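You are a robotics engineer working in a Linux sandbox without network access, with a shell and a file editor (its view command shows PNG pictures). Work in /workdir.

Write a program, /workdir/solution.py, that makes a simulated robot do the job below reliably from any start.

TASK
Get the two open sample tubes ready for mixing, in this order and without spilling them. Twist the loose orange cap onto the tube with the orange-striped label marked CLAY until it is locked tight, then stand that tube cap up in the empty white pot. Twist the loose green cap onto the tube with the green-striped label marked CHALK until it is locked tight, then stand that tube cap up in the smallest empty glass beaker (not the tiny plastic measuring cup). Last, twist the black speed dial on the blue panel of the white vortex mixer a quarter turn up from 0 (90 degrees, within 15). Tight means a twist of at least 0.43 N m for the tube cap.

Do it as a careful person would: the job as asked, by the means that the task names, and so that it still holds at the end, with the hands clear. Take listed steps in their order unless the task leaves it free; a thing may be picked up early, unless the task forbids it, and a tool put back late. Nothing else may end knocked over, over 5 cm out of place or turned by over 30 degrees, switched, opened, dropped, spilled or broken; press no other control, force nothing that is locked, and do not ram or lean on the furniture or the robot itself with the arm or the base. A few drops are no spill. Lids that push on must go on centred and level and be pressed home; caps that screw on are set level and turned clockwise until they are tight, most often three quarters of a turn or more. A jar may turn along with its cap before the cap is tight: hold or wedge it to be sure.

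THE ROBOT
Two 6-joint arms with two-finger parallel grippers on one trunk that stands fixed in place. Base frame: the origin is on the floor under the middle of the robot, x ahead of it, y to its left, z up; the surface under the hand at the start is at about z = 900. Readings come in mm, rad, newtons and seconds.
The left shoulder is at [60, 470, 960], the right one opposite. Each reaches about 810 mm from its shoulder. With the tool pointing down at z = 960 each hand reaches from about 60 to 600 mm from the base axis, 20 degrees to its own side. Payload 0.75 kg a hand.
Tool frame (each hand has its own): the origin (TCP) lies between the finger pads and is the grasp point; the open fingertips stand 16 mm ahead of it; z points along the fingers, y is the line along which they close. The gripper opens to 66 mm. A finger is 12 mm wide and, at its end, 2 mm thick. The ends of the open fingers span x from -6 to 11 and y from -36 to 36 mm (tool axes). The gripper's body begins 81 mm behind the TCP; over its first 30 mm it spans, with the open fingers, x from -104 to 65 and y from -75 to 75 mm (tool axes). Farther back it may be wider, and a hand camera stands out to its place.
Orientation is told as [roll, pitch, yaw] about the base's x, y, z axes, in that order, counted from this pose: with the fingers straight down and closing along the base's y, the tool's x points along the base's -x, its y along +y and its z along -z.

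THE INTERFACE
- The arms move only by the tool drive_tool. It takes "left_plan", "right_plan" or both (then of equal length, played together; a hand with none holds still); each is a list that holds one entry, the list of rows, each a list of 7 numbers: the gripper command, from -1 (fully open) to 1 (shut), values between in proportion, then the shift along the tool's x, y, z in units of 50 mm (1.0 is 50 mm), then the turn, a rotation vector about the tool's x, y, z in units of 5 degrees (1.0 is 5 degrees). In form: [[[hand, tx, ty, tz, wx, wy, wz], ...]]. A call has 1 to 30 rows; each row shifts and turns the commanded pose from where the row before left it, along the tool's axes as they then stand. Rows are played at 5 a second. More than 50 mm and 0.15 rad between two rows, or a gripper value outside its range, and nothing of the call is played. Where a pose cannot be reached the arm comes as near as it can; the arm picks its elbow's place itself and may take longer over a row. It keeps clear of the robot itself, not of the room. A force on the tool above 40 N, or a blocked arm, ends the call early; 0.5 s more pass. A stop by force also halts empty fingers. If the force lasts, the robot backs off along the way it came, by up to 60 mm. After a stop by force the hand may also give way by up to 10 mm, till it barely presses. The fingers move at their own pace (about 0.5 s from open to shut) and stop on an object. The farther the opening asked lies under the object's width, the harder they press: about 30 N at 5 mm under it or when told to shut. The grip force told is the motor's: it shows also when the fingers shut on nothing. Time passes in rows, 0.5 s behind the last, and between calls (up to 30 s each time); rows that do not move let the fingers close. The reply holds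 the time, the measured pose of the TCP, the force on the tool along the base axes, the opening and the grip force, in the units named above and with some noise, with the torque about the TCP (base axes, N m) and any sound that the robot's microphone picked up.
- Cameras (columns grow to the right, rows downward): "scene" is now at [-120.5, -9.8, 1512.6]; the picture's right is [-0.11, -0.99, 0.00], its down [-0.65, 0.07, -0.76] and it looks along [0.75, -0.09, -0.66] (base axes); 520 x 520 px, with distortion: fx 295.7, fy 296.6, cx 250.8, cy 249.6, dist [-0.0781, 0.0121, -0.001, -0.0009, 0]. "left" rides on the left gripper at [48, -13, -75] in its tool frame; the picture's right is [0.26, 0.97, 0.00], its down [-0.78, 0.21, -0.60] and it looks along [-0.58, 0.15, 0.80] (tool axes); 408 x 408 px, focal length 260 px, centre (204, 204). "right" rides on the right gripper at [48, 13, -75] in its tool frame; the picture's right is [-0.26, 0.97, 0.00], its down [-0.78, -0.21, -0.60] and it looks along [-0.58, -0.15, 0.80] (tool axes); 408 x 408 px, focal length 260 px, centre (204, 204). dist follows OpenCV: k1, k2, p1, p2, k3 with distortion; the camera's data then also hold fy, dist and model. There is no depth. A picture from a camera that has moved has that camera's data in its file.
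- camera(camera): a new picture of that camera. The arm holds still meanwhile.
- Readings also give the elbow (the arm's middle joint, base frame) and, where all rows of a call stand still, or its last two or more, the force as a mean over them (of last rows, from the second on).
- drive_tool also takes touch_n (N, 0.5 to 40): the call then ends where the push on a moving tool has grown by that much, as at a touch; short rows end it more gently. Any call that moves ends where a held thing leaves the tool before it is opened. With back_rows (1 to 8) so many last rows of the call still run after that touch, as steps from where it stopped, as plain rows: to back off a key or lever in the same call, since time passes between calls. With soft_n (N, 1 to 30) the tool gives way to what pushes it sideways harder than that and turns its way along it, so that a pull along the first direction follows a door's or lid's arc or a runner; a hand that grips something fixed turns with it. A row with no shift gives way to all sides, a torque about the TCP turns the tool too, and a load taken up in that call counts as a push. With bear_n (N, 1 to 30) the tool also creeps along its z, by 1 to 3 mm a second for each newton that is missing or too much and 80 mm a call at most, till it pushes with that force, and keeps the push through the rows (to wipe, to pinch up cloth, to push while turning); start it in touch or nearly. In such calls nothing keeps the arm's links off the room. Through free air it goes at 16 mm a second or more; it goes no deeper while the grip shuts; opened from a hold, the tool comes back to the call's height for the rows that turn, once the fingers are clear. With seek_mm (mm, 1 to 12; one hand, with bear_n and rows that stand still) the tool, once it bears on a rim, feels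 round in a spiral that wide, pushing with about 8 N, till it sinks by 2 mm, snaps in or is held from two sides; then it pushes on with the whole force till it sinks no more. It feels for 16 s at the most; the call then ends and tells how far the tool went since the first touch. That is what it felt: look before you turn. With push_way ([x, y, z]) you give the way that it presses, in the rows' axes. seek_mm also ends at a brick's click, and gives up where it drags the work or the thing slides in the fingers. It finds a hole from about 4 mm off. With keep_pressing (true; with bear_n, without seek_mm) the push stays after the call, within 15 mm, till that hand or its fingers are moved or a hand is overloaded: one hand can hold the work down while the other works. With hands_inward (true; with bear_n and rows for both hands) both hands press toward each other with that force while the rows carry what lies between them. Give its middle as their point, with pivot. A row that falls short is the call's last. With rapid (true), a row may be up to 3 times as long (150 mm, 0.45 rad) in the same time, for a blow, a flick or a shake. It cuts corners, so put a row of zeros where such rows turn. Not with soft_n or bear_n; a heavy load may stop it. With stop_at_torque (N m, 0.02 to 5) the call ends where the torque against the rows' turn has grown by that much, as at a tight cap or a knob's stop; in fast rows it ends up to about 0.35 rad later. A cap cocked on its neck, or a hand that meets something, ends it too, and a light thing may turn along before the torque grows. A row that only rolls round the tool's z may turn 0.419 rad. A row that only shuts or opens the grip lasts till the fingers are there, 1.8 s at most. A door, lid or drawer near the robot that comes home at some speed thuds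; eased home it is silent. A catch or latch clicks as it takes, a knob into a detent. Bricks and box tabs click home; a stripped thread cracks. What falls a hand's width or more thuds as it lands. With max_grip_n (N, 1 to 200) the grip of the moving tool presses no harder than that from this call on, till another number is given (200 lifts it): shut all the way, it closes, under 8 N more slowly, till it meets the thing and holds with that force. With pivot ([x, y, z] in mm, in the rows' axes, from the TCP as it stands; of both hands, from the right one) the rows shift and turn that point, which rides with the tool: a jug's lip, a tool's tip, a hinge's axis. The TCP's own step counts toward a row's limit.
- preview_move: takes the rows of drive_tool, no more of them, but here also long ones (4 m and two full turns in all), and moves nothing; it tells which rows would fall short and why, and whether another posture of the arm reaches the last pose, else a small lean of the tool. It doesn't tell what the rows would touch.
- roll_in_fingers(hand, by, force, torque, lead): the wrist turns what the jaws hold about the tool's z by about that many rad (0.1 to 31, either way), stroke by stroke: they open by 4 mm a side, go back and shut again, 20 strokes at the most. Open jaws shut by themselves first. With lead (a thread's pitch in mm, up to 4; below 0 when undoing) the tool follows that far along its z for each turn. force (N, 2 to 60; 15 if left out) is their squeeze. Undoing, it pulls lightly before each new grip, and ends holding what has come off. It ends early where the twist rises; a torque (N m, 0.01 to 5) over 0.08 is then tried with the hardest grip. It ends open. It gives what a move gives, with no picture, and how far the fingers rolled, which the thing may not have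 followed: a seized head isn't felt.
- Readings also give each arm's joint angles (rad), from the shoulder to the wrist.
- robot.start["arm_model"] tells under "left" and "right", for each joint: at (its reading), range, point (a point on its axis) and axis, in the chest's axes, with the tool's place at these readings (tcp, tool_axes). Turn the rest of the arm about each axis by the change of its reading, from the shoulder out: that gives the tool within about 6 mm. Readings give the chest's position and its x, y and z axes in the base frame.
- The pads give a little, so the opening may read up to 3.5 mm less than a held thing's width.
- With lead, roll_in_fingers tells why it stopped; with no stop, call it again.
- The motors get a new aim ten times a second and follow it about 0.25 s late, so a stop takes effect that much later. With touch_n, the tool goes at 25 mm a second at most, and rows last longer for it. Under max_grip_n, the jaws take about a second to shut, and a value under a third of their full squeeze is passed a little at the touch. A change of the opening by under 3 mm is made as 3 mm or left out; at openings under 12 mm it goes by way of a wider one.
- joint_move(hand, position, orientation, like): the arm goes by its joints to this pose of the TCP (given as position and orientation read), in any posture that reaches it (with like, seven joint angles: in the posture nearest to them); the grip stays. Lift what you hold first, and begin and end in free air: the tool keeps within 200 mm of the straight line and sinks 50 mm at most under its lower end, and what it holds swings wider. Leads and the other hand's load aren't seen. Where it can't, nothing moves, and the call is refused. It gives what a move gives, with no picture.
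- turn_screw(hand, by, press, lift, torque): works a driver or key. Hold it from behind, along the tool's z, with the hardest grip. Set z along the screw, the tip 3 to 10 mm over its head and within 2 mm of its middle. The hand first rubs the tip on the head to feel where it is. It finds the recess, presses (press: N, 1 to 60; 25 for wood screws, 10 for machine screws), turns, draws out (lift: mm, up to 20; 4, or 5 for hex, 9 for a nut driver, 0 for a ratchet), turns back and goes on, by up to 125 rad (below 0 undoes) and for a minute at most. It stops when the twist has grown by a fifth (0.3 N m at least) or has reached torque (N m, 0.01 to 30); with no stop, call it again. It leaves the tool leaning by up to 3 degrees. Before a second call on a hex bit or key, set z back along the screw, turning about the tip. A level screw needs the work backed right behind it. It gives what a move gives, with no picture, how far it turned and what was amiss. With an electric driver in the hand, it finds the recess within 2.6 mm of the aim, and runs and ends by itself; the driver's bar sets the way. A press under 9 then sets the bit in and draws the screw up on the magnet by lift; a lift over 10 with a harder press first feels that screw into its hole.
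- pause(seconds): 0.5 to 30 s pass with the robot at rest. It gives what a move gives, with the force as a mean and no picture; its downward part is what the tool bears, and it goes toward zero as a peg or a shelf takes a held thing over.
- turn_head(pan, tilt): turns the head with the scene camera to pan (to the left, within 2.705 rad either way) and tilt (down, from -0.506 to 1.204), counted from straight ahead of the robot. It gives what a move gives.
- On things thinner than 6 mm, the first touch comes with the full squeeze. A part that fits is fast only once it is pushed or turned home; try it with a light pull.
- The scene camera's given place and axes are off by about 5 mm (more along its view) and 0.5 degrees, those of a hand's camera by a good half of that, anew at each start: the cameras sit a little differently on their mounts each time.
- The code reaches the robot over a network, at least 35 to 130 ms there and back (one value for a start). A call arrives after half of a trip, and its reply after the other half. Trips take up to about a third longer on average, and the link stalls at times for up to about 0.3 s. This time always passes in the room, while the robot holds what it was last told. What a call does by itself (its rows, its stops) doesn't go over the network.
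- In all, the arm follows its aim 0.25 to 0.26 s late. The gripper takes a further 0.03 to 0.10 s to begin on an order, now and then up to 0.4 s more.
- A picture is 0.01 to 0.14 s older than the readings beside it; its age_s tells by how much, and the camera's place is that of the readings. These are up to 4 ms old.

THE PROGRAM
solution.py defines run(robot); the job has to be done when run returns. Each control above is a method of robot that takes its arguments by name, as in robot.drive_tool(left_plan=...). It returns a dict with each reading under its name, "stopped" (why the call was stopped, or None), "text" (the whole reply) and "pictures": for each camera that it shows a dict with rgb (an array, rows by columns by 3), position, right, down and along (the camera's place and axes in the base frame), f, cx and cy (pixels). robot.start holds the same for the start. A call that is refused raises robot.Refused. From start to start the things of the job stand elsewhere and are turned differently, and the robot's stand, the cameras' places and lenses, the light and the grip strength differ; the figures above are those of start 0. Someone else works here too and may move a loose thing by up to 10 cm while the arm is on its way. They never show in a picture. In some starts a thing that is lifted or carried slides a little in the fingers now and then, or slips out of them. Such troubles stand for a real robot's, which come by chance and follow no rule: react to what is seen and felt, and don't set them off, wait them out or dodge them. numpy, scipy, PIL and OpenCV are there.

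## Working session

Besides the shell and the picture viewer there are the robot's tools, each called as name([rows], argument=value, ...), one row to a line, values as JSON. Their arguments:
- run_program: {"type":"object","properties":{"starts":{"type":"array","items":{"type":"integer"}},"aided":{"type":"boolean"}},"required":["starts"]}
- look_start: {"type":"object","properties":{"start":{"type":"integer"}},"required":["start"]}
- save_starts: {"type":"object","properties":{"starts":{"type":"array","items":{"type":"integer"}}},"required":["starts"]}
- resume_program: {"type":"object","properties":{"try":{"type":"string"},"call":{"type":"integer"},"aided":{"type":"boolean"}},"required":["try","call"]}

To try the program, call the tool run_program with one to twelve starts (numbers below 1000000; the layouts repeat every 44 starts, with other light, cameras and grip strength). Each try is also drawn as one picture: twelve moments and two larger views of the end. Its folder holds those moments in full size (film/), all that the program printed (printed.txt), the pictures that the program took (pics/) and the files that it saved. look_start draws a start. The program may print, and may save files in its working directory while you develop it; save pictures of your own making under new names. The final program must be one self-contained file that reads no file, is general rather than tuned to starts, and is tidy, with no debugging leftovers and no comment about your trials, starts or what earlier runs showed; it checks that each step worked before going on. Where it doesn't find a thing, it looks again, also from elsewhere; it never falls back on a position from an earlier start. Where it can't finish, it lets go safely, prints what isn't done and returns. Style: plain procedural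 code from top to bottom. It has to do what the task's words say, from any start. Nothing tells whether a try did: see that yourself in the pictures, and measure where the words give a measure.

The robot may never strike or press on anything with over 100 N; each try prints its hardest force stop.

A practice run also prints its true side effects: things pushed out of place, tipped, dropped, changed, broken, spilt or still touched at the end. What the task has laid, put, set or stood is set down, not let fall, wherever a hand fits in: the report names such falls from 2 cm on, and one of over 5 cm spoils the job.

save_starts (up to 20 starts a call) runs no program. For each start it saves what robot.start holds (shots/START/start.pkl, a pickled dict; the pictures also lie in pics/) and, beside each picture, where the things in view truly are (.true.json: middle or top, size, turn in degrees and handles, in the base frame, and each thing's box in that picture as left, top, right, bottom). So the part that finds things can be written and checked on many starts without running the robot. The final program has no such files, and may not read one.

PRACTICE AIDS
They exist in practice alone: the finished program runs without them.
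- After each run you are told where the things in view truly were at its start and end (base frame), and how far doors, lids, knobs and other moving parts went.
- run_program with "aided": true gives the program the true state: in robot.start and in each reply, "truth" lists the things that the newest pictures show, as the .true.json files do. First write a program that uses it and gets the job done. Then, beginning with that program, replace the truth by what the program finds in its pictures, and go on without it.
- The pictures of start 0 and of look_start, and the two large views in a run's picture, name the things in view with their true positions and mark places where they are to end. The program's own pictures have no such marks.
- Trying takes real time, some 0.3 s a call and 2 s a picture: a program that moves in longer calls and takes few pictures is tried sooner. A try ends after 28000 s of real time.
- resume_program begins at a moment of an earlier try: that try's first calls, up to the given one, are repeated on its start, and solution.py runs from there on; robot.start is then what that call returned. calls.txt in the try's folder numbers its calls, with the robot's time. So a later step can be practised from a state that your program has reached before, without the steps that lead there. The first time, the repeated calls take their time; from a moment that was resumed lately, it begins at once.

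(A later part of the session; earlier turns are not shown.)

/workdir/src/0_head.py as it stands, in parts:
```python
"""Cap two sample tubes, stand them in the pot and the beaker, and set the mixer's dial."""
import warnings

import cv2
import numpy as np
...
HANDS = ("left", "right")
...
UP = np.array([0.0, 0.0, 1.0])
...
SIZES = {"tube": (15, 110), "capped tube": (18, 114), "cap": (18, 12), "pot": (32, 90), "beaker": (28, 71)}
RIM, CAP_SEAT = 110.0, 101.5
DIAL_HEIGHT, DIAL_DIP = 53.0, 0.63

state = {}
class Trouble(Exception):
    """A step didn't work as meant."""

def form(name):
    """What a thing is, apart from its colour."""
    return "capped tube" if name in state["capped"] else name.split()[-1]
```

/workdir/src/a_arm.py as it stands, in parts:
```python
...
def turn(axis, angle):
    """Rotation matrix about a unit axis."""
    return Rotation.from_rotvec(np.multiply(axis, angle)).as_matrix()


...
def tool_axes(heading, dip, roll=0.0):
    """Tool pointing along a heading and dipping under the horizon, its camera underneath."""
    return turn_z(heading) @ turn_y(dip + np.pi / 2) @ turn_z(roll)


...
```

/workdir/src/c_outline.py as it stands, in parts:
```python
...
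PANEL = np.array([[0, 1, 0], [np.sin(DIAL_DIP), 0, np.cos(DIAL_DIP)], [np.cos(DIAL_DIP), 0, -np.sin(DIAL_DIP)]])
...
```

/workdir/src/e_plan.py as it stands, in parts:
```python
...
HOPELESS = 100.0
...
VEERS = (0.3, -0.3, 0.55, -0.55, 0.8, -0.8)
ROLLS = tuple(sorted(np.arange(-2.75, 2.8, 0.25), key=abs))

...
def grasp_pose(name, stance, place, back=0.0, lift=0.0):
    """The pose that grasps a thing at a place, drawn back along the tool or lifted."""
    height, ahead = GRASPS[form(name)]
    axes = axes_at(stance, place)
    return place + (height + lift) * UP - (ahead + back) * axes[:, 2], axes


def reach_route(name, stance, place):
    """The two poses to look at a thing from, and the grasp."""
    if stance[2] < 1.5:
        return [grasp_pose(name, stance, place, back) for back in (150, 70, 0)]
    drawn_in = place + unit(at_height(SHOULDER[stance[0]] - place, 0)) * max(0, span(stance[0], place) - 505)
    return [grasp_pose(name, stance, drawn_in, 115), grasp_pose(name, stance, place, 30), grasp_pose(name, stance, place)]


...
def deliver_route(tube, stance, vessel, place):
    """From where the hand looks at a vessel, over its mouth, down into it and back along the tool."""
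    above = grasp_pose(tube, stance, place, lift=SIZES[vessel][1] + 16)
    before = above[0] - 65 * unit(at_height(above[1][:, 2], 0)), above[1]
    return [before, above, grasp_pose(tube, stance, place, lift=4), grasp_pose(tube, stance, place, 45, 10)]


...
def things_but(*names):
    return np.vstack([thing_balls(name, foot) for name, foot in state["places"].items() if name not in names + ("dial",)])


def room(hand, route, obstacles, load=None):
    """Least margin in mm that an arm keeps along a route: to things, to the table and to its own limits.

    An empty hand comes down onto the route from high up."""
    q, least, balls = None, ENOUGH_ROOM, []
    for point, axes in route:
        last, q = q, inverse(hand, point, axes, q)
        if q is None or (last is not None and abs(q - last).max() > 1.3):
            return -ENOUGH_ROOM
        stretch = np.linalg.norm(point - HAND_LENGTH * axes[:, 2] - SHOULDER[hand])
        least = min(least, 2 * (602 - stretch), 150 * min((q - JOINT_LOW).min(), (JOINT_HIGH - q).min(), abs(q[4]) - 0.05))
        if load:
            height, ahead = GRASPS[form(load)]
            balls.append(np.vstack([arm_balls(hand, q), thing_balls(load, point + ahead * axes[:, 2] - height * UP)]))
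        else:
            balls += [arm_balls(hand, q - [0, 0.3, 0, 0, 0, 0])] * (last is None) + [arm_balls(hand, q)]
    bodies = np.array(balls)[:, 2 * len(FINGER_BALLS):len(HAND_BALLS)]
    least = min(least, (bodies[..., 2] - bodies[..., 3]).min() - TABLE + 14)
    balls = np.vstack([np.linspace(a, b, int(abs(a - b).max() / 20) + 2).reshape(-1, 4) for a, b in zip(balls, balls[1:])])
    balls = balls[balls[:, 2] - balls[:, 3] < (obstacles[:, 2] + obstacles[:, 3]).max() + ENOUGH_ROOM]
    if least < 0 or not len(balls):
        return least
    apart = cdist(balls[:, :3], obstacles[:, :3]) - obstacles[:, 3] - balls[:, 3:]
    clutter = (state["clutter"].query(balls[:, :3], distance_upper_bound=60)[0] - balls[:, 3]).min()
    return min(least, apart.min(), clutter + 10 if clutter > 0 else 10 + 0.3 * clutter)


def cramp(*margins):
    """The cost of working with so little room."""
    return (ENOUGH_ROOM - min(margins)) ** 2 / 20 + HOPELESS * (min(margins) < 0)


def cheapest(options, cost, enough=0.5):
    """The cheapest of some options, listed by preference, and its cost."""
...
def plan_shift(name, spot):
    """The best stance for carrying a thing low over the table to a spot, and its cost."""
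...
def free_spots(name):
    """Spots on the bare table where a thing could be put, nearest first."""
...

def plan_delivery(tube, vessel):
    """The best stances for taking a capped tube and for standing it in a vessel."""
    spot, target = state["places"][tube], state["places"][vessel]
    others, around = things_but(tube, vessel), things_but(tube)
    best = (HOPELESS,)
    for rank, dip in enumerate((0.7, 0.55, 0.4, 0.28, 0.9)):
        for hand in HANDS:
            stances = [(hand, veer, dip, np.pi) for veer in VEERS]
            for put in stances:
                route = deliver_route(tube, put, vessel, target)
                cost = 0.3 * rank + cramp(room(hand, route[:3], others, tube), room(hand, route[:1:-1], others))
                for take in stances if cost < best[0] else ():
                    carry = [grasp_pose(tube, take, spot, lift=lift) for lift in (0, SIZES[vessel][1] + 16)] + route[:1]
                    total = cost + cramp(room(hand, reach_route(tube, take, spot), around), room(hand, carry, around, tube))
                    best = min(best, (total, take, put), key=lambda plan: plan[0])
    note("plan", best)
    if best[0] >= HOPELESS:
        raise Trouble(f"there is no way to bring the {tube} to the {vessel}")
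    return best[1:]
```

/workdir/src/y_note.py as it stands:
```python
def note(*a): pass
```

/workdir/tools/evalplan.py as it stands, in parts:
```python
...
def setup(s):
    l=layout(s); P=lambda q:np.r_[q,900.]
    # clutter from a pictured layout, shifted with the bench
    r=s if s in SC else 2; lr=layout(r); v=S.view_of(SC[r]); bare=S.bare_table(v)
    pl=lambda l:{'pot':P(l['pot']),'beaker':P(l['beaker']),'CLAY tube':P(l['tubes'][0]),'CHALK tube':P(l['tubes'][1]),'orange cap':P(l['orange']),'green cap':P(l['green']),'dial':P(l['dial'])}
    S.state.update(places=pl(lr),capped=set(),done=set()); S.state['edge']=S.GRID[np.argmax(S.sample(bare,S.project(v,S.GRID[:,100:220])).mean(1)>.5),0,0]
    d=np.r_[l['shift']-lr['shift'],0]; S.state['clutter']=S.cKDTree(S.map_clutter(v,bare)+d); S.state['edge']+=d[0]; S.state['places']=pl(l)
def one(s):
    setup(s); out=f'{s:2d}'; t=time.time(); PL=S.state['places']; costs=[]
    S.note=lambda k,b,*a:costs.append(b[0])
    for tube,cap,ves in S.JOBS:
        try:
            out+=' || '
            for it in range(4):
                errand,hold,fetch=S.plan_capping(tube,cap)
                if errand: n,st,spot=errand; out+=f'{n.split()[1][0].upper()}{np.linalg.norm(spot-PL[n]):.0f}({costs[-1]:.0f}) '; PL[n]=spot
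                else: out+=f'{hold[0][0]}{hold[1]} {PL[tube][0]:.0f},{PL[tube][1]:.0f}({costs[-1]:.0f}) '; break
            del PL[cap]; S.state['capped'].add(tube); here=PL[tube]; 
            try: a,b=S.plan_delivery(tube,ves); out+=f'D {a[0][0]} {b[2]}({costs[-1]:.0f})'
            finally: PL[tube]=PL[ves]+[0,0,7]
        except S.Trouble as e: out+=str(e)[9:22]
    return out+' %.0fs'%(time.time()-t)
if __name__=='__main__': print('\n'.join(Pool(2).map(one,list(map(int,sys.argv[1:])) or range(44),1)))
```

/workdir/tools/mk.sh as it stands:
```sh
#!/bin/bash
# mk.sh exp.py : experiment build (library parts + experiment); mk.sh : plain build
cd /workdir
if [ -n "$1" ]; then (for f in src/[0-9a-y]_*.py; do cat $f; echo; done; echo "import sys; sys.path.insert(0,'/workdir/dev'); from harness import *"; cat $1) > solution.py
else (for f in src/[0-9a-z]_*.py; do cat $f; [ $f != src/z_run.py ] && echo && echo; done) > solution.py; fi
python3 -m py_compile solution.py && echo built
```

View /workdir/tmp/a.png

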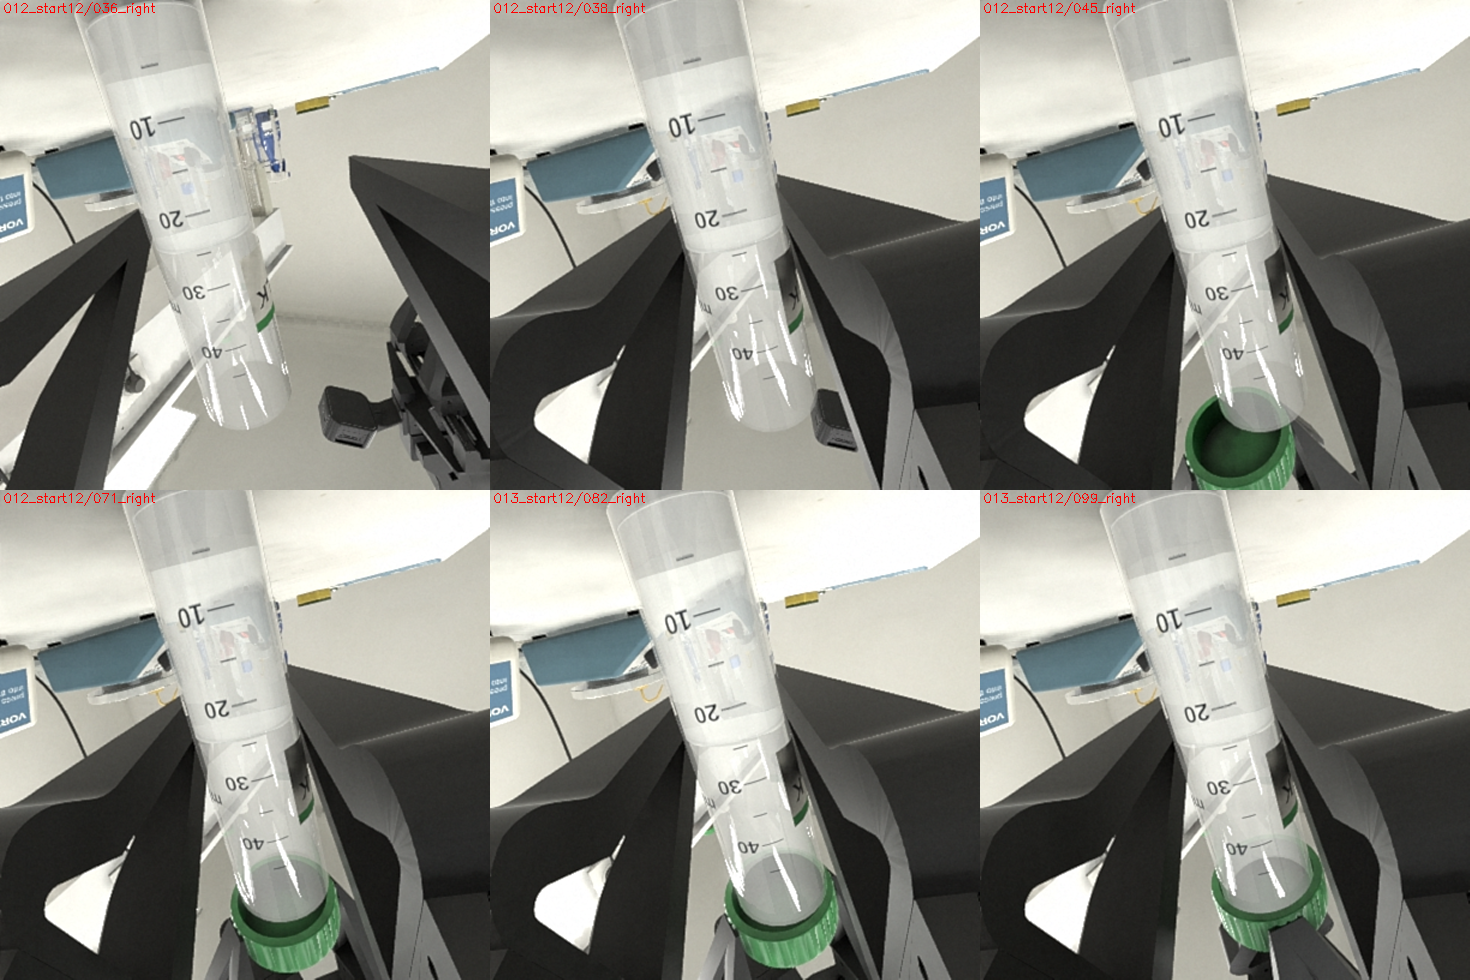

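```bash
cd /workdir; python3 - <<'E'
import re
s=open('src/e_plan.py').read()
a=s.index('def plan_delivery')
s=s[:a]+'''def plan_delivery(tube, vessel):
    """The best stances for taking a capped tube and for standing it in a vessel."""
    spot, target = state["places"][tube], state["places"][vessel]
    others, around = things_but(tube, vessel), things_but(tube)
    best = (HOPELESS,)
    for rank, dip in enumerate((0.7, 0.62, 0.55, 0.47, 0.4, 0.34, 0.28, 0.22)):
        for hand in HANDS:
            for put in [(hand, veer, dip, np.pi) for veer in FINE_VEERS]:
                route = deliver_route(tube, put, vessel, target)
                cost = 0.3 * rank + cramp(room(hand, route[:3], others, tube), room(hand, route[:1:-1], others))
                for take in [(hand, veer, dip, np.pi) for veer in VEERS]:
                    if cost + 0.3 < best[0]:
                        carry = [grasp_pose(tube, take, spot, lift=lift) for lift in (0, SIZES[vessel][1] + 16)] + route[:1]
                        total = cost + cramp(room(hand, reach_route(tube, take, spot), around), room(hand, carry, around, tube))
                        best = min(best, (total, take, put), key=lambda plan: plan[0])
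    note("plan", best)
    if best[0] >= HOPELESS:
        raise Trouble(f"there is no way to bring the {tube} to the {vessel}")
    return best[1:]


def dial_pose(stance, place, back=0.0, angle=0.0):
    """The pose that grasps the dial and has turned it by an angle; veer and dip count from its axis."""
    _, veer, dip, roll = stance
    axes = turn(PANEL[2], angle) @ tool_axes(veer, DIAL_DIP + dip, roll)
    return place + DIAL_HEIGHT * UP + 5 * PANEL[2] - (10 + back) * axes[:, 2], axes


def dial_route(stance, place):
    """The two poses to look at the dial from, the grasp, the turn and the way back."""
    return ([dial_pose(stance, place, back) for back in (120, 45, 0)]
            + [dial_pose(stance, place, 0, share * DIAL_TURN) for share in (0.35, 0.7, 1.1)] + [dial_pose(stance, place, 45, DIAL_TURN)])


def plan_dial():
    """The best stance for turning the dial."""
    place, others = state["places"]["dial"], things_but()
    slants = sorted(((veer, dip) for veer in np.arange(-4, 5) / 10 for dip in np.arange(-3, 4) / 10), key=np.linalg.norm)
    best = (HOPELESS,)
    for veer, dip in slants:
        cost = 25 * np.hypot(veer, dip)
        if cost < best[0]:
            stances = [(hand, veer, dip, roll) for roll in (2.35, 1.9, 2.8, 1.4, 3.3, 0.8, 3.9, -0.8, 0, -1.6) for hand in HANDS]
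            stance, turning = cheapest(stances, lambda stance: cramp(room(stance[0], dial_route(stance, place), others, bare=False)))
            best = min(best, (cost + turning, stance), key=lambda plan: plan[0])
    note("plan", best)
    if best[0] >= HOPELESS:
        raise Trouble("there is no way to reach the dial")
    return best[1]
'''
s=s.replace('ROLLS = tuple(','FINE_VEERS = (0.3, -0.3, 0.2, -0.2, 0.4, -0.4, 0.1, -0.1, 0.5, -0.5, 0.65, -0.65, 0.8, -0.8)\nROLLS = tuple(')
s=s.replace('def room(hand, route, obstacles, load=None):','def room(hand, route, obstacles, load=None, bare=True):')
s=s.replace('''    clutter = (state["clutter"].query(balls[:, :3], distance_upper_bound=60)[0] - balls[:, 3]).min()
''','''    clutter = (state["clutter"].query(balls[:, :3], distance_upper_bound=60)[0] - balls[:, 3]).min() if bare else np.inf
''')
open('src/e_plan.py','w').write(s)
s=open('src/0_head.py').read()
s=s.replace('DIAL_HEIGHT, DIAL_DIP = 53.0, 0.63','DIAL_HEIGHT, DIAL_DIP, DIAL_TURN = 53.0, 0.63, np.pi / 2').replace('"""\n\n\n\ndef form','"""\n\n\ndef form')
open('src/0_head.py','w').write(s)
s=open('tools/evalplan.py').read()
s=s.replace("    return out+' %.0fs'","    try: out+=' || dial %s(%.0f)'%(' '.join(str(x)[:4] for x in S.plan_dial()),costs[-1])\n    except S.Trouble as e: out+=str(e)\n    return out+' %.0fs'")
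open('tools/evalplan.py','w').write(s)
E
tools/mk.sh; head -8 tools/scenemean.py; time python3 tools/evalplan.py
```

```text
built
import sys;sys.path.insert(0,'/workdir/tools')
from evalfit import *
def scenes():
    by={}
    for s,name,far,cam,p,rd in ALL:
        if cam=='scene': by.setdefault(s,[]).append(p)
    for s,ps in by.items(): yield s,dict(ps[0],rgb=np.mean([p['rgb'] for p in ps],0))
if __name__=='__main__':
 0 || T69(12) l0.3 440,-175(0) D r 0.62(0) || T149(14) r0.0 440,125(0) D l 0.28(12) || dial left 0.0 0.0 2.35(0) 2s
 1 || l0.0 402,-116(1) D r 0.7(0) || T88(12) r0.0 415,200(0) D l 0.7(0) || dial left 0.0 0.0 2.35(0) 1s
 2 || T223(16) l0.55 415,-150(1) D r 0.55(1) || T116(14) l0.0 415,-100(0) D r 0.7(0) || dial left 0.0 0.0 2.35(0) 3s
 3 || T25(11) l0.0 365,-225(0) D r 0.7(0) || T111(13) r0.0 440,125(0) D r 0.47(1) || dial left 0.0 0.0 2.35(0) 1s
 4 || l0.0 453,-184(0) D r 0.4(1) || r0.0 453,151(5) D l 0.47(1) || dial left 0.0 0.0 2.35(0) 1s
 5 || T114(13) l0.0 415,-150(1) D r 0.7(0) || T60(12) r0.0 440,125(0) D l 0.7(0) || dial left 0.0 0.0 2.35(0) 2s
 6 || T24(11) l0.0 370,-225(0) D r 0.7(0) || T44(11) r0.0 420,200(0) D l 0.62(0) || dial left 0.0 0.0 2.35(0) 1s
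 7 || l0.0 453,-147(0) D r 0.62(1) || T101(13) r0.0 465,175(0) D l 0.4(1) || dial left 0.0 0.0 2.35(0) 1s
 8 || T21(11) l0.0 465,-175(0) D r 0.7(0) || T45(11) r0.0 465,175(0) D l 0.7(0) || dial left 0.0 0.0 2.35(0) 1s
 9 || T49(11) l0.0 415,-200(0) D r 0.7(0) || r0.0 355,197(0) D l 0.34(2) || dial left 0.0 0.0 2.35(0) 1s
10 || T174(14) l0.0 360,-225(0) D r 0.34(2) || T30(19) r0.0 410,100(4) D r 0.55(1) || dial left 0.0 0.0 1.9(0) 3s
11 || T131(14) l0.0 415,-150(1) D r 0.7(0) || T23(11) r0.0 440,125(0) D r 0.34(2) || dial left 0.0 0.0 2.35(0) 1s
12 || T164(14) l0.0 465,-150(0) D r 0.62(0) || r0.0 359,153(1) D l 0.7(0) || dial left 0.0 0.0 0.8(1) 1s
13 || l0.0 430,-158(0) D r 0.47(1) || T38(11) r0.0 400,200(1) D l 0.7(0) || dial left -0.2 -0.3 1.4(16) 4s
14 || T228(16) l0.0 315,-100(0) D r 0.7(0) || l0.0 454,-127(1) D r 0.4(1) || dial left 0.0 0.0 2.35(0) 3s
15 || T26(11) l0.0 450,-125(0) D r 0.62(0) || T88(12) r0.0 425,100(1) no way to bri || dial left 0.0 0.0 2.35(0) 3s
16 || T71(12) l0.0 365,-225(2) D r 0.55(1) || r0.0 373,170(0) D l 0.47(1) || dial left 0.0 0.0 2.35(0) 5s
17 || l0.0 378,-227(1) D r 0.47(1) || T60(12) r0.0 465,150(0) D l 0.4(1) || dial left 0.0 0.0 2.35(0) 3s
18 || T124(14) l0.55 440,-150(0) D r 0.7(0) || C32(8) r0.0 411,125(0) D r 0.62(0) || dial left 0.0 0.0 2.35(0) 5s
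19 || l0.0 414,-123(3) D r 0.7(0) || T42(11) r0.0 465,175(0) no way to bri || dial left 0.0 0.0 2.35(0) 2s
20 || T117(13) l0.0 465,-150(0) D r 0.7(0) || r0.0 378,219(0) D l 0.55(1) || dial left 0.0 0.0 2.35(0) 2s
21 || l0.0 376,-195(0) D r 0.7(0) || T135(13) r0.0 440,125(0) D l 0.62(0) || dial left 0.0 0.0 2.35(0) 2s
22 || T44(11) r0.0 440,125(0) D l 0.7(0) || T83(12) r0.0 465,175(0) D l 0.47(1) || dial left 0.0 0.0 2.35(0) 2s
23 || T71(12) r0.0 450,125(1) D l 0.4(1) || T165(14) r0.0 450,150(0) D l 0.34(2) || dial left 0.0 0.0 1.9(0) 3s
24 || T39(12) l0.0 415,-100(0) D l 0.62(0) || T69(12) r0.0 440,175(0) D l 0.55(1) || dial left 0.0 0.0 2.35(0) 2s
25 || l0.0 381,-126(0) D r 0.7(0) || T152(14) r0.0 440,175(0) D l 0.4(1) || dial left 0.0 0.0 2.35(0) 2s
26 || T89(17) l0.0 415,-150(1) D r 0.62(0) || r0.0 339,199(0) D l 0.7(0) || dial left 0.0 -0.1 1.4(4) 3s
27 || T127(13) l0.0 365,-225(1) D r 0.7(0) || T35(14) r0.0 465,175(3) D l 0.55(1) || dial left 0.0 -0.2 1.4(9) 5s
28 || T160(14) l0.0 315,-100(0) D r 0.7(0) || l0.0 453,-125(2) D r 0.47(14) || dial left 0.0 0.0 2.35(0) 5s
29 || l0.55 379,-135(5) D r 0.7(0) || T59(14) l0.0 415,-100(0) no way to bri || dial left 0.0 0.0 2.35(0) 4s
30 || l0.3 304,-185(6) D r 0.7(0) || C35(15) l0.0 360,-40(5) D r 0.62(0) || dial left 0.0 0.0 2.35(0) 6s
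31 || T69(12) l0.0 365,-50(0) D r 0.47(1) || r0.0 425,164(3) D r 0.34(2) || dial left 0.0 0.0 1.9(0) 5s
32 || l0.3 340,-31(6) D r 0.7(0) || T88(12) r0.0 440,125(0) D r 0.22(25) || dial left 0.0 0.0 2.35(0) 5s
33 || T35(11) l0.0 415,-200(0) D r 0.7(0) || r0.0 381,120(9) D l 0.34(10) || dial left 0.0 0.0 2.35(0) 6s
34 || l0.0 344,-165(3) D r 0.7(0) || T74(12) r0.0 440,125(0) D l 0.47(1) || dial left 0.0 0.0 2.35(0) 2s
35 || T198(18) l0.0 310,-125(2) D r 0.7(0) || T47(11) l0.0 460,-150(0) D r 0.62(0) || dial left 0.0 0.0 2.35(0) 5s
36 || T28(11) l0.0 365,-225(0) D r 0.7(0) || T57(12) r0.0 465,175(0) D l 0.7(0) || dial left 0.0 0.0 2.35(0) 2s
37 || T116(13) l0.0 365,-225(1) D r 0.34(8) || T182(18) r0.0 415,100(4) D r 0.7(0) || dial left 0.0 0.0 1.9(0) 4s
38 || T154(14) l0.0 415,-100(1) D r 0.7(0) || T33(11) r0.0 440,125(0) D l 0.62(0) || dial left 0.0 0.0 2.35(0) 2s
39 || T175(14) l0.0 370,-150(0) D r 0.7(0) || T78(12) l0.0 470,-150(0) D r 0.4(1)there is no way to reach the dial 6s
40 || l0.8 362,-133(6) D r 0.7(0) || T44(21) l0.0 390,-100(1) D r 0.62(0) || dial left 0.0 0.0 2.35(0) 5s
41 || T82(19) l0.8 415,-100(5) D l 0.55(1) || r0.0 357,39(2) D r 0.4(1) || dial left 0.0 0.0 2.35(0) 12s
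42 || l0.0 367,-187(0) D r 0.7(0) || r0.0 405,175(1) D l 0.7(0) || dial left 0.0 0.0 2.35(0) 2s
43 || T136(14) r0.0 330,25(1) D l 0.62(1) || r0.0 420,176(0) D l 0.7(0) || dial left 0.0 0.0 2.35(0) 3s
real	1m22.420s
user	2m25.231s
sys	0m2.072s
```

```bash
cd /workdir; cat > tmp/d1.py <<'E'
import sys;sys.path.insert(0,'/workdir/tools')
from evalplan import *
np.set_printoptions(linewidth=200,suppress=True)
for s,spot in ((15,(425,100)),(19,(465,175)),(29,(415,-100)),(32,(440,125))):
    setup(s); PL=S.state['places']; del PL['orange cap'],PL['green cap']; S.state['capped']|={'CLAY tube','CHALK tube'}; PL['CLAY tube']=PL['pot']+[0,0,7]; PL['CHALK tube']=np.r_[spot,900.]
    tube,vessel='CHALK tube','beaker'; target=PL[vessel]; spot=PL[tube]; print(s,'pot',PL['pot'],'beaker',target)
    others, around = S.things_but(tube, vessel), S.things_but(tube)
    res=[]
    for dip in (0.7, 0.62, 0.55, 0.47, 0.4, 0.34, 0.28, 0.22,.16):
        for hand in S.HANDS:
            for v in np.arange(-.8,.81,.05):
                put=(hand,v,dip,np.pi); route=S.deliver_route(tube,put,vessel,target)
                m=min(S.room(hand, route[:3], others, tube), S.room(hand, route[:1:-1], others))
                if m>0:
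                    tk=[(S.room(hand,S.reach_route(tube,t,spot),around),S.room(hand,[S.grasp_pose(tube,t,spot,lift=l) for l in(0,87)]+route[:1],around,tube)) for t in [(hand,w,dip,np.pi) for w in S.VEERS]]
                    res.append((round(m),hand,round(v,2),dip,np.round(tk).astype(int).tolist()))
    for r in sorted(res)[::-1][:5]: print('  ',r)
setup(39); print(S.state['places'])
E
python3 tmp/d1.py
```

```text
15 pot [571. -28. 900.] beaker [660. -52. 900.]
   (20, 'right', np.float64(0.5), 0.16, [[22, -24], [22, -24], [22, -25], [22, -22], [19, -22], [22, -22]])
   (18, 'right', np.float64(0.5), 0.22, [[22, -24], [22, -24], [22, -25], [22, -22], [22, -22], [22, -22]])
   (18, 'right', np.float64(0.45), 0.22, [[22, -22], [22, -22], [22, -24], [22, -22], [22, -22], [22, -22]])
   (18, 'right', np.float64(0.45), 0.16, [[22, -22], [22, -22], [22, -24], [22, -22], [19, -22], [22, -22]])
   (17, 'right', np.float64(0.45), 0.28, [[22, -22], [22, -22], [22, -24], [22, -22], [22, -22], [22, -22]])
19 pot [ 526. -146.  900.] beaker [645. -52. 900.]
   (14, 'right', np.float64(-0.45), 0.34, [[18, -22], [18, -22], [-22, -22], [-22, -22], [-22, -22], [-22, -22]])
   (14, 'right', np.float64(-0.5), 0.34, [[18, -22], [18, -22], [-22, -22], [-22, -22], [-22, -22], [-22, -22]])
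   (11, 'right', np.float64(-0.4), 0.4, [[5, -22], [5, -22], [-22, -22], [-22, -22], [-22, -22], [-22, -22]])
   (11, 'right', np.float64(-0.45), 0.4, [[5, -22], [5, -22], [-22, -22], [-22, -22], [-22, -22], [-22, -22]])
   (10, 'right', np.float64(0.5), 0.34, [[18, -22], [18, -22], [-22, -22], [-22, -22], [-22, -22], [-22, -22]])
29 pot [ 519. -154.  900.] beaker [ 670. -118.  900.]
   (22, 'right', np.float64(0.7), 0.16, [[22, -22], [22, -22], [22, -20], [22, -22], [19, -20], [22, -22]])
   (22, 'right', np.float64(0.65), 0.22, [[22, -21], [22, -22], [22, -21], [22, -22], [21, -21], [22, -22]])
   (22, 'right', np.float64(0.65), 0.16, [[22, -21], [22, -22], [22, -21], [22, -22], [19, -21], [22, -22]])
   (22, 'right', np.float64(0.6), 0.28, [[22, -21], [22, -22], [22, -21], [22, -22], [22, -21], [22, -22]])
   (22, 'right', np.float64(0.6), 0.22, [[22, -21], [22, -22], [22, -21], [22, -22], [21, -21], [22, -22]])
32 pot [510. -28. 900.] beaker [666. -67. 900.]
   (22, 'right', np.float64(0.5), 0.22, [[17, 0], [22, 0], [-3, 0], [22, -22], [-25, -22], [18, -22]])
   (22, 'right', np.float64(0.45), 0.28, [[21, 0], [22, -1], [5, 0], [22, -22], [-25, -22], [12, -22]])
   (22, 'right', np.float64(0.45), 0.22, [[17, 0], [22, -1], [-3, 0], [22, -22], [-25, -22], [18, -22]])
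   (22, 'right', np.float64(0.45), 0.16, [[13, 0], [22, -1], [-12, 0], [22, -22], [-25, -22], [22, -22]])
   (22, 'right', np.float64(0.4), 0.28, [[21, -1], [22, -1], [5, -1], [22, -22], [-25, -22], [12, -22]])
{'pot': array([ 623., -297.,  900.]), 'beaker': array([ 713., -156.,  900.]), 'CLAY tube': array([ 511., -253.,  900.]), 'CHALK tube': array([486., -74., 900.]), 'orange cap': array([ 400., -240.,  900.]), 'green cap': array([400., -80., 900.]), 'dial': array([643.,   8., 900.])}
```

```bash
cd /workdir; python3 - <<'E'
s=open('src/e_plan.py').read()
a=s.index('def plan_delivery')
s=s[:a]+'''def plan_delivery(tube, vessel):
    """The best stances for taking a capped tube and for standing it in a vessel, and the height to carry it at."""
    spot, target = state["places"][tube], state["places"][vessel]
    others, around = things_but(tube, vessel), things_but(tube)
    best = (HOPELESS,)
    for rank, dip in enumerate((0.7, 0.62, 0.55, 0.47, 0.4, 0.34, 0.28, 0.22)):
        for hand in HANDS:
            takes = [(hand, veer, dip, np.pi) for veer in VEERS]
            taking = {take: cramp(room(hand, reach_route(tube, take, spot), around)) for take in takes}
            for put in [(hand, veer, dip, np.pi) for veer in FINE_VEERS]:
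                route = deliver_route(tube, put, vessel, target)
                putting = 0.3 * rank + cramp(room(hand, route[:3], others, tube), room(hand, route[:1:-1], others))
                for take, lift in product(takes, (SIZES[vessel][1] + 16, 135)):
                    cost = putting + taking[take] + (lift == 135)
                    if cost + 0.3 < best[0]:
                        carry = [grasp_pose(tube, take, spot), grasp_pose(tube, take, spot, lift=lift),
                                 grasp_pose(tube, put, target, lift=lift), route[1]]
                        best = min(best, (cost + cramp(room(hand, carry, others, tube)), take, put, lift), key=lambda plan: plan[0])
    note("plan", best)
    if best[0] >= HOPELESS:
        raise Trouble(f"there is no way to bring the {tube} to the {vessel}")
    return best[1:]


def dial_pose(stance, place, back=0.0, angle=0.0):
    """The pose that grasps the dial and has turned it by an angle; veer and dip count from its axis."""
    _, veer, dip, roll = stance
    axes = turn(PANEL[2], angle) @ tool_axes(veer, DIAL_DIP + dip, roll)
    return place + DIAL_HEIGHT * UP + 5 * PANEL[2] - (10 + back) * axes[:, 2], axes


def dial_route(stance, place, angle):
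    """The two poses to look at the dial from, the grasp, the turn and the way back."""
    return ([dial_pose(stance, place, back) for back in (120, 45, 0)]
            + [dial_pose(stance, place, 0, share * angle) for share in (0.35, 0.7, 1.05)] + [dial_pose(stance, place, 45, angle)])


def plan_dial(angle):
    """The best stance for turning the dial by an angle or, where room is short, by a part of it; and that part."""
    place, others = state["places"]["dial"], things_but()
    best = (HOPELESS,)
    for strokes, veer, dip in sorted(product((1, 2, 3), np.arange(-4, 5) / 10, np.arange(-3, 4) / 10), key=np.linalg.norm):
        cost = 25 * np.hypot(veer, dip) + 5 * (strokes - 1)
        if cost < best[0]:
            stances = [(hand, veer, dip, roll) for roll in (2.35, 1.9, 2.8, 1.4, 3.3, 0.8, 3.9, -0.8, 0, -1.6) for hand in HANDS]
            stance, turning = cheapest(stances, lambda s: cramp(room(s[0], dial_route(s, place, angle / strokes), others, bare=False)))
            best = min(best, (cost + turning, stance, angle / strokes), key=lambda plan: plan[0])
    note("plan", best)
    if best[0] >= HOPELESS:
        raise Trouble("there is no way to reach the dial")
    return best[1:]
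'''
open('src/e_plan.py','w').write(s)
s=open('src/0_head.py').read()
s=s.replace('import warnings\n','import warnings\nfrom itertools import product\n')
open('src/0_head.py','w').write(s)
s=open('tools/evalplan.py').read()
s=s.replace("for x in S.plan_dial())","for x in (lambda a,b:(*a,b))(*S.plan_dial(np.pi/2)))").replace("a,b=S.plan_delivery(tube,ves); out+=f'D {a[0][0]} {b[2]}(","a,b,lf=S.plan_delivery(tube,ves); out+=f'D {a[0][0]} {b[2]} {lf}(")
open('tools/evalplan.py','w').write(s)
E
tools/mk.sh; time python3 tools/evalplan.py 0 13 15 19 27 28 29 32 33 37 39
```

```text
built
 0 || T69(12) l0.3 440,-175(0) D r 0.62 106(0) || T149(14) r0.0 440,125(0) D l 0.34 87(12) || dial left 0.0 0.0 2.35 1.57(0) 2s
13 || l0.0 430,-158(0) D r 0.47 106(1) || T38(11) r0.0 400,200(1) D l 0.7 87(0) || dial left -0.1 -0.1 1.4 0.78(10) 5s
15 || T26(11) l0.0 450,-125(0) D r 0.62 106(0) || T88(12) r0.0 425,100(1) D r 0.22 135(12) || dial left 0.0 0.0 2.35 1.57(0) 2s
19 || l0.0 414,-123(3) D r 0.7 106(0) || T42(11) r0.0 465,175(0) no way to bri || dial left 0.0 0.0 2.35 1.57(0) 2s
27 || T127(13) l0.0 365,-225(1) D r 0.7 106(0) || T35(14) r0.0 465,175(3) D l 0.55 87(1) || dial left 0.0 -0.2 1.4 1.57(8) 5s
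28 || T160(14) l0.0 315,-100(0) D r 0.7 135(1) || l0.0 453,-125(2) D r 0.47 87(13) || dial left 0.0 0.0 2.35 1.57(0) 5s
29 || l0.55 379,-135(5) D r 0.7 106(0) || T59(14) l0.0 415,-100(0) D r 0.4 135(2) || dial left 0.0 0.0 2.35 1.57(0) 3s
32 || l0.3 340,-31(6) D r 0.7 106(0) || T88(12) r0.0 440,125(0) D r 0.4 87(1) || dial left 0.0 0.0 2.35 1.57(0) 5s
33 || T35(11) l0.0 415,-200(0) D r 0.7 106(0) || r0.0 381,120(9) D l 0.4 87(6) || dial left 0.0 0.0 2.35 1.57(0) 6s
37 || T116(13) l0.0 365,-225(1) no way to bri || T182(18) r0.0 415,100(4) D r 0.7 87(0) || dial left 0.0 0.0 2.35 1.57(0) 5s
39 || T175(14) l0.0 370,-150(0) D r 0.7 106(0) || T78(12) l0.0 470,-150(0) D r 0.4 87(1) || dial left -0.1 -0.3 1.9 0.78(13) 8s
real	0m31.138s
user	0m51.870s
sys	0m1.326s
```

```bash
cd /workdir; python3 - <<'E'
s=open('src/e_plan.py').read()
a=s.index('def plan_delivery'); b=s.index('def dial_pose')
s=s[:a]+'''def plan_carry(tube, spot, vessel, put):
    """The best stance for taking a capped tube from a spot to a vessel and the height to carry it at, and their cost."""
    target, around, others = state["places"][vessel], things_but(tube), things_but(tube, vessel)

    def cost(option):
        take, lift = option
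        total = cramp(room(put[0], reach_route(tube, take, spot), around))
        carry = [grasp_pose(tube, take, spot), grasp_pose(tube, take, spot, lift=lift),
                 grasp_pose(tube, put, target, lift=lift), deliver_route(tube, put, vessel, target)[1]]
        return total if total >= HOPELESS else total + cramp(room(put[0], carry, others, tube))

    return cheapest([((put[0], veer, *put[2:]), lift) for lift in (SIZES[vessel][1] + 16, 135)
                     for veer in VEERS if veer * put[1] > 0], cost)


def plan_delivery(tube, vessel):
    """The cheapest way to a vessel: (a carry to a nearer spot first or None, taking stance, lift, putting stance)."""
    place, others, puts = state["places"][tube], things_but(tube, vessel), []
    for dip, hand, veer in product((0.7, 0.62, 0.55, 0.47, 0.4, 0.34, 0.28, 0.22), HANDS, FINE_VEERS):
        route = deliver_route(tube, (hand, veer, dip, np.pi), vessel, state["places"][vessel])
        cost = cramp(room(hand, route[:3], others, tube), room(hand, route[:1:-1], others))
        puts.append((cost + 4 * (0.7 - dip) + abs(abs(veer) - 0.3), (hand, veer, dip, np.pi)))
    best = (HOPELESS,)
    for spot in [place] + list(free_spots(tube)[::3]):
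        moving = 0 if spot is place else 10 + np.linalg.norm(spot - place) / 40
        for putting, put in sorted(puts)[:6 if moving else None]:
            cost, errand = moving + putting, None
            if cost + 0.3 < best[0]:
                (take, lift), carrying = plan_carry(tube, spot, vessel, put)
                cost += carrying
                if cost < best[0] and moving:
                    shift, shifting = plan_shift(tube, spot)
                    cost, errand = cost + shifting, (tube, shift, spot)
                if cost < best[0]:
                    best = cost, errand, take, lift, put
    note("plan", best)
    if best[0] >= HOPELESS:
        raise Trouble(f"there is no way to bring the {tube} to the {vessel}")
    return best[1:]


'''+s[b:]
open('src/e_plan.py','w').write(s)
s=open('tools/evalplan.py').read()
s=s.replace("a,b,lf=S.plan_delivery(tube,ves); out+=f'D {a[0][0]}","er,a,lf,b=S.plan_delivery(tube,ves); out+=f'D{\"!!\" if er else \"\"} {a[0][0]}")
open('tools/evalplan.py','w').write(s)
E
tools/mk.sh; time python3 tools/evalplan.py | awk '{print}' | grep -E '!!|no way|\([1-9][0-9]\) *\|\| dial|\([5-9]\) *\|\||[0-9]{2}s$'
```

```text
built
 0 || T69(12) l0.3 440,-175(0) D r 0.62 106(0) || T149(14) r0.0 440,125(0) D l 0.22 135(12) || dial left 0.0 0.0 2.35 1.57(0) 3s
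15 || T26(11) l0.0 450,-125(0) D r 0.62 106(0) || T88(12) r0.0 425,100(1) D r 0.22 135(12) || dial left 0.0 0.0 2.35 1.57(0) 3s
19 || l0.0 414,-123(3) D r 0.7 106(0) || T42(11) r0.0 465,175(0) D!! r 0.34 87(18) || dial left 0.0 0.0 2.35 1.57(0) 2s
28 || T160(14) l0.0 315,-100(0) D r 0.7 135(0) || l0.0 453,-125(2) D r 0.47 87(13) || dial left 0.0 0.0 2.35 1.57(0) 3s
33 || T35(11) l0.0 415,-200(0) D r 0.7 106(0) || r0.0 381,120(9) D l 0.4 87(7) || dial left 0.0 0.0 2.35 1.57(0) 5s
37 || T116(13) l0.0 365,-225(1) D!! r 0.28 106(23) || T182(18) r0.0 415,100(4) D r 0.7 87(0) || dial left 0.0 0.0 2.35 1.57(0) 10s
41 || T82(19) l0.8 415,-100(5) D l 0.55 106(1) || r0.0 357,39(2) D r 0.28 135(2) || dial left 0.0 0.0 2.35 1.57(0) 14s
real	1m31.067s
user	2m43.882s
sys	0m1.689s
```

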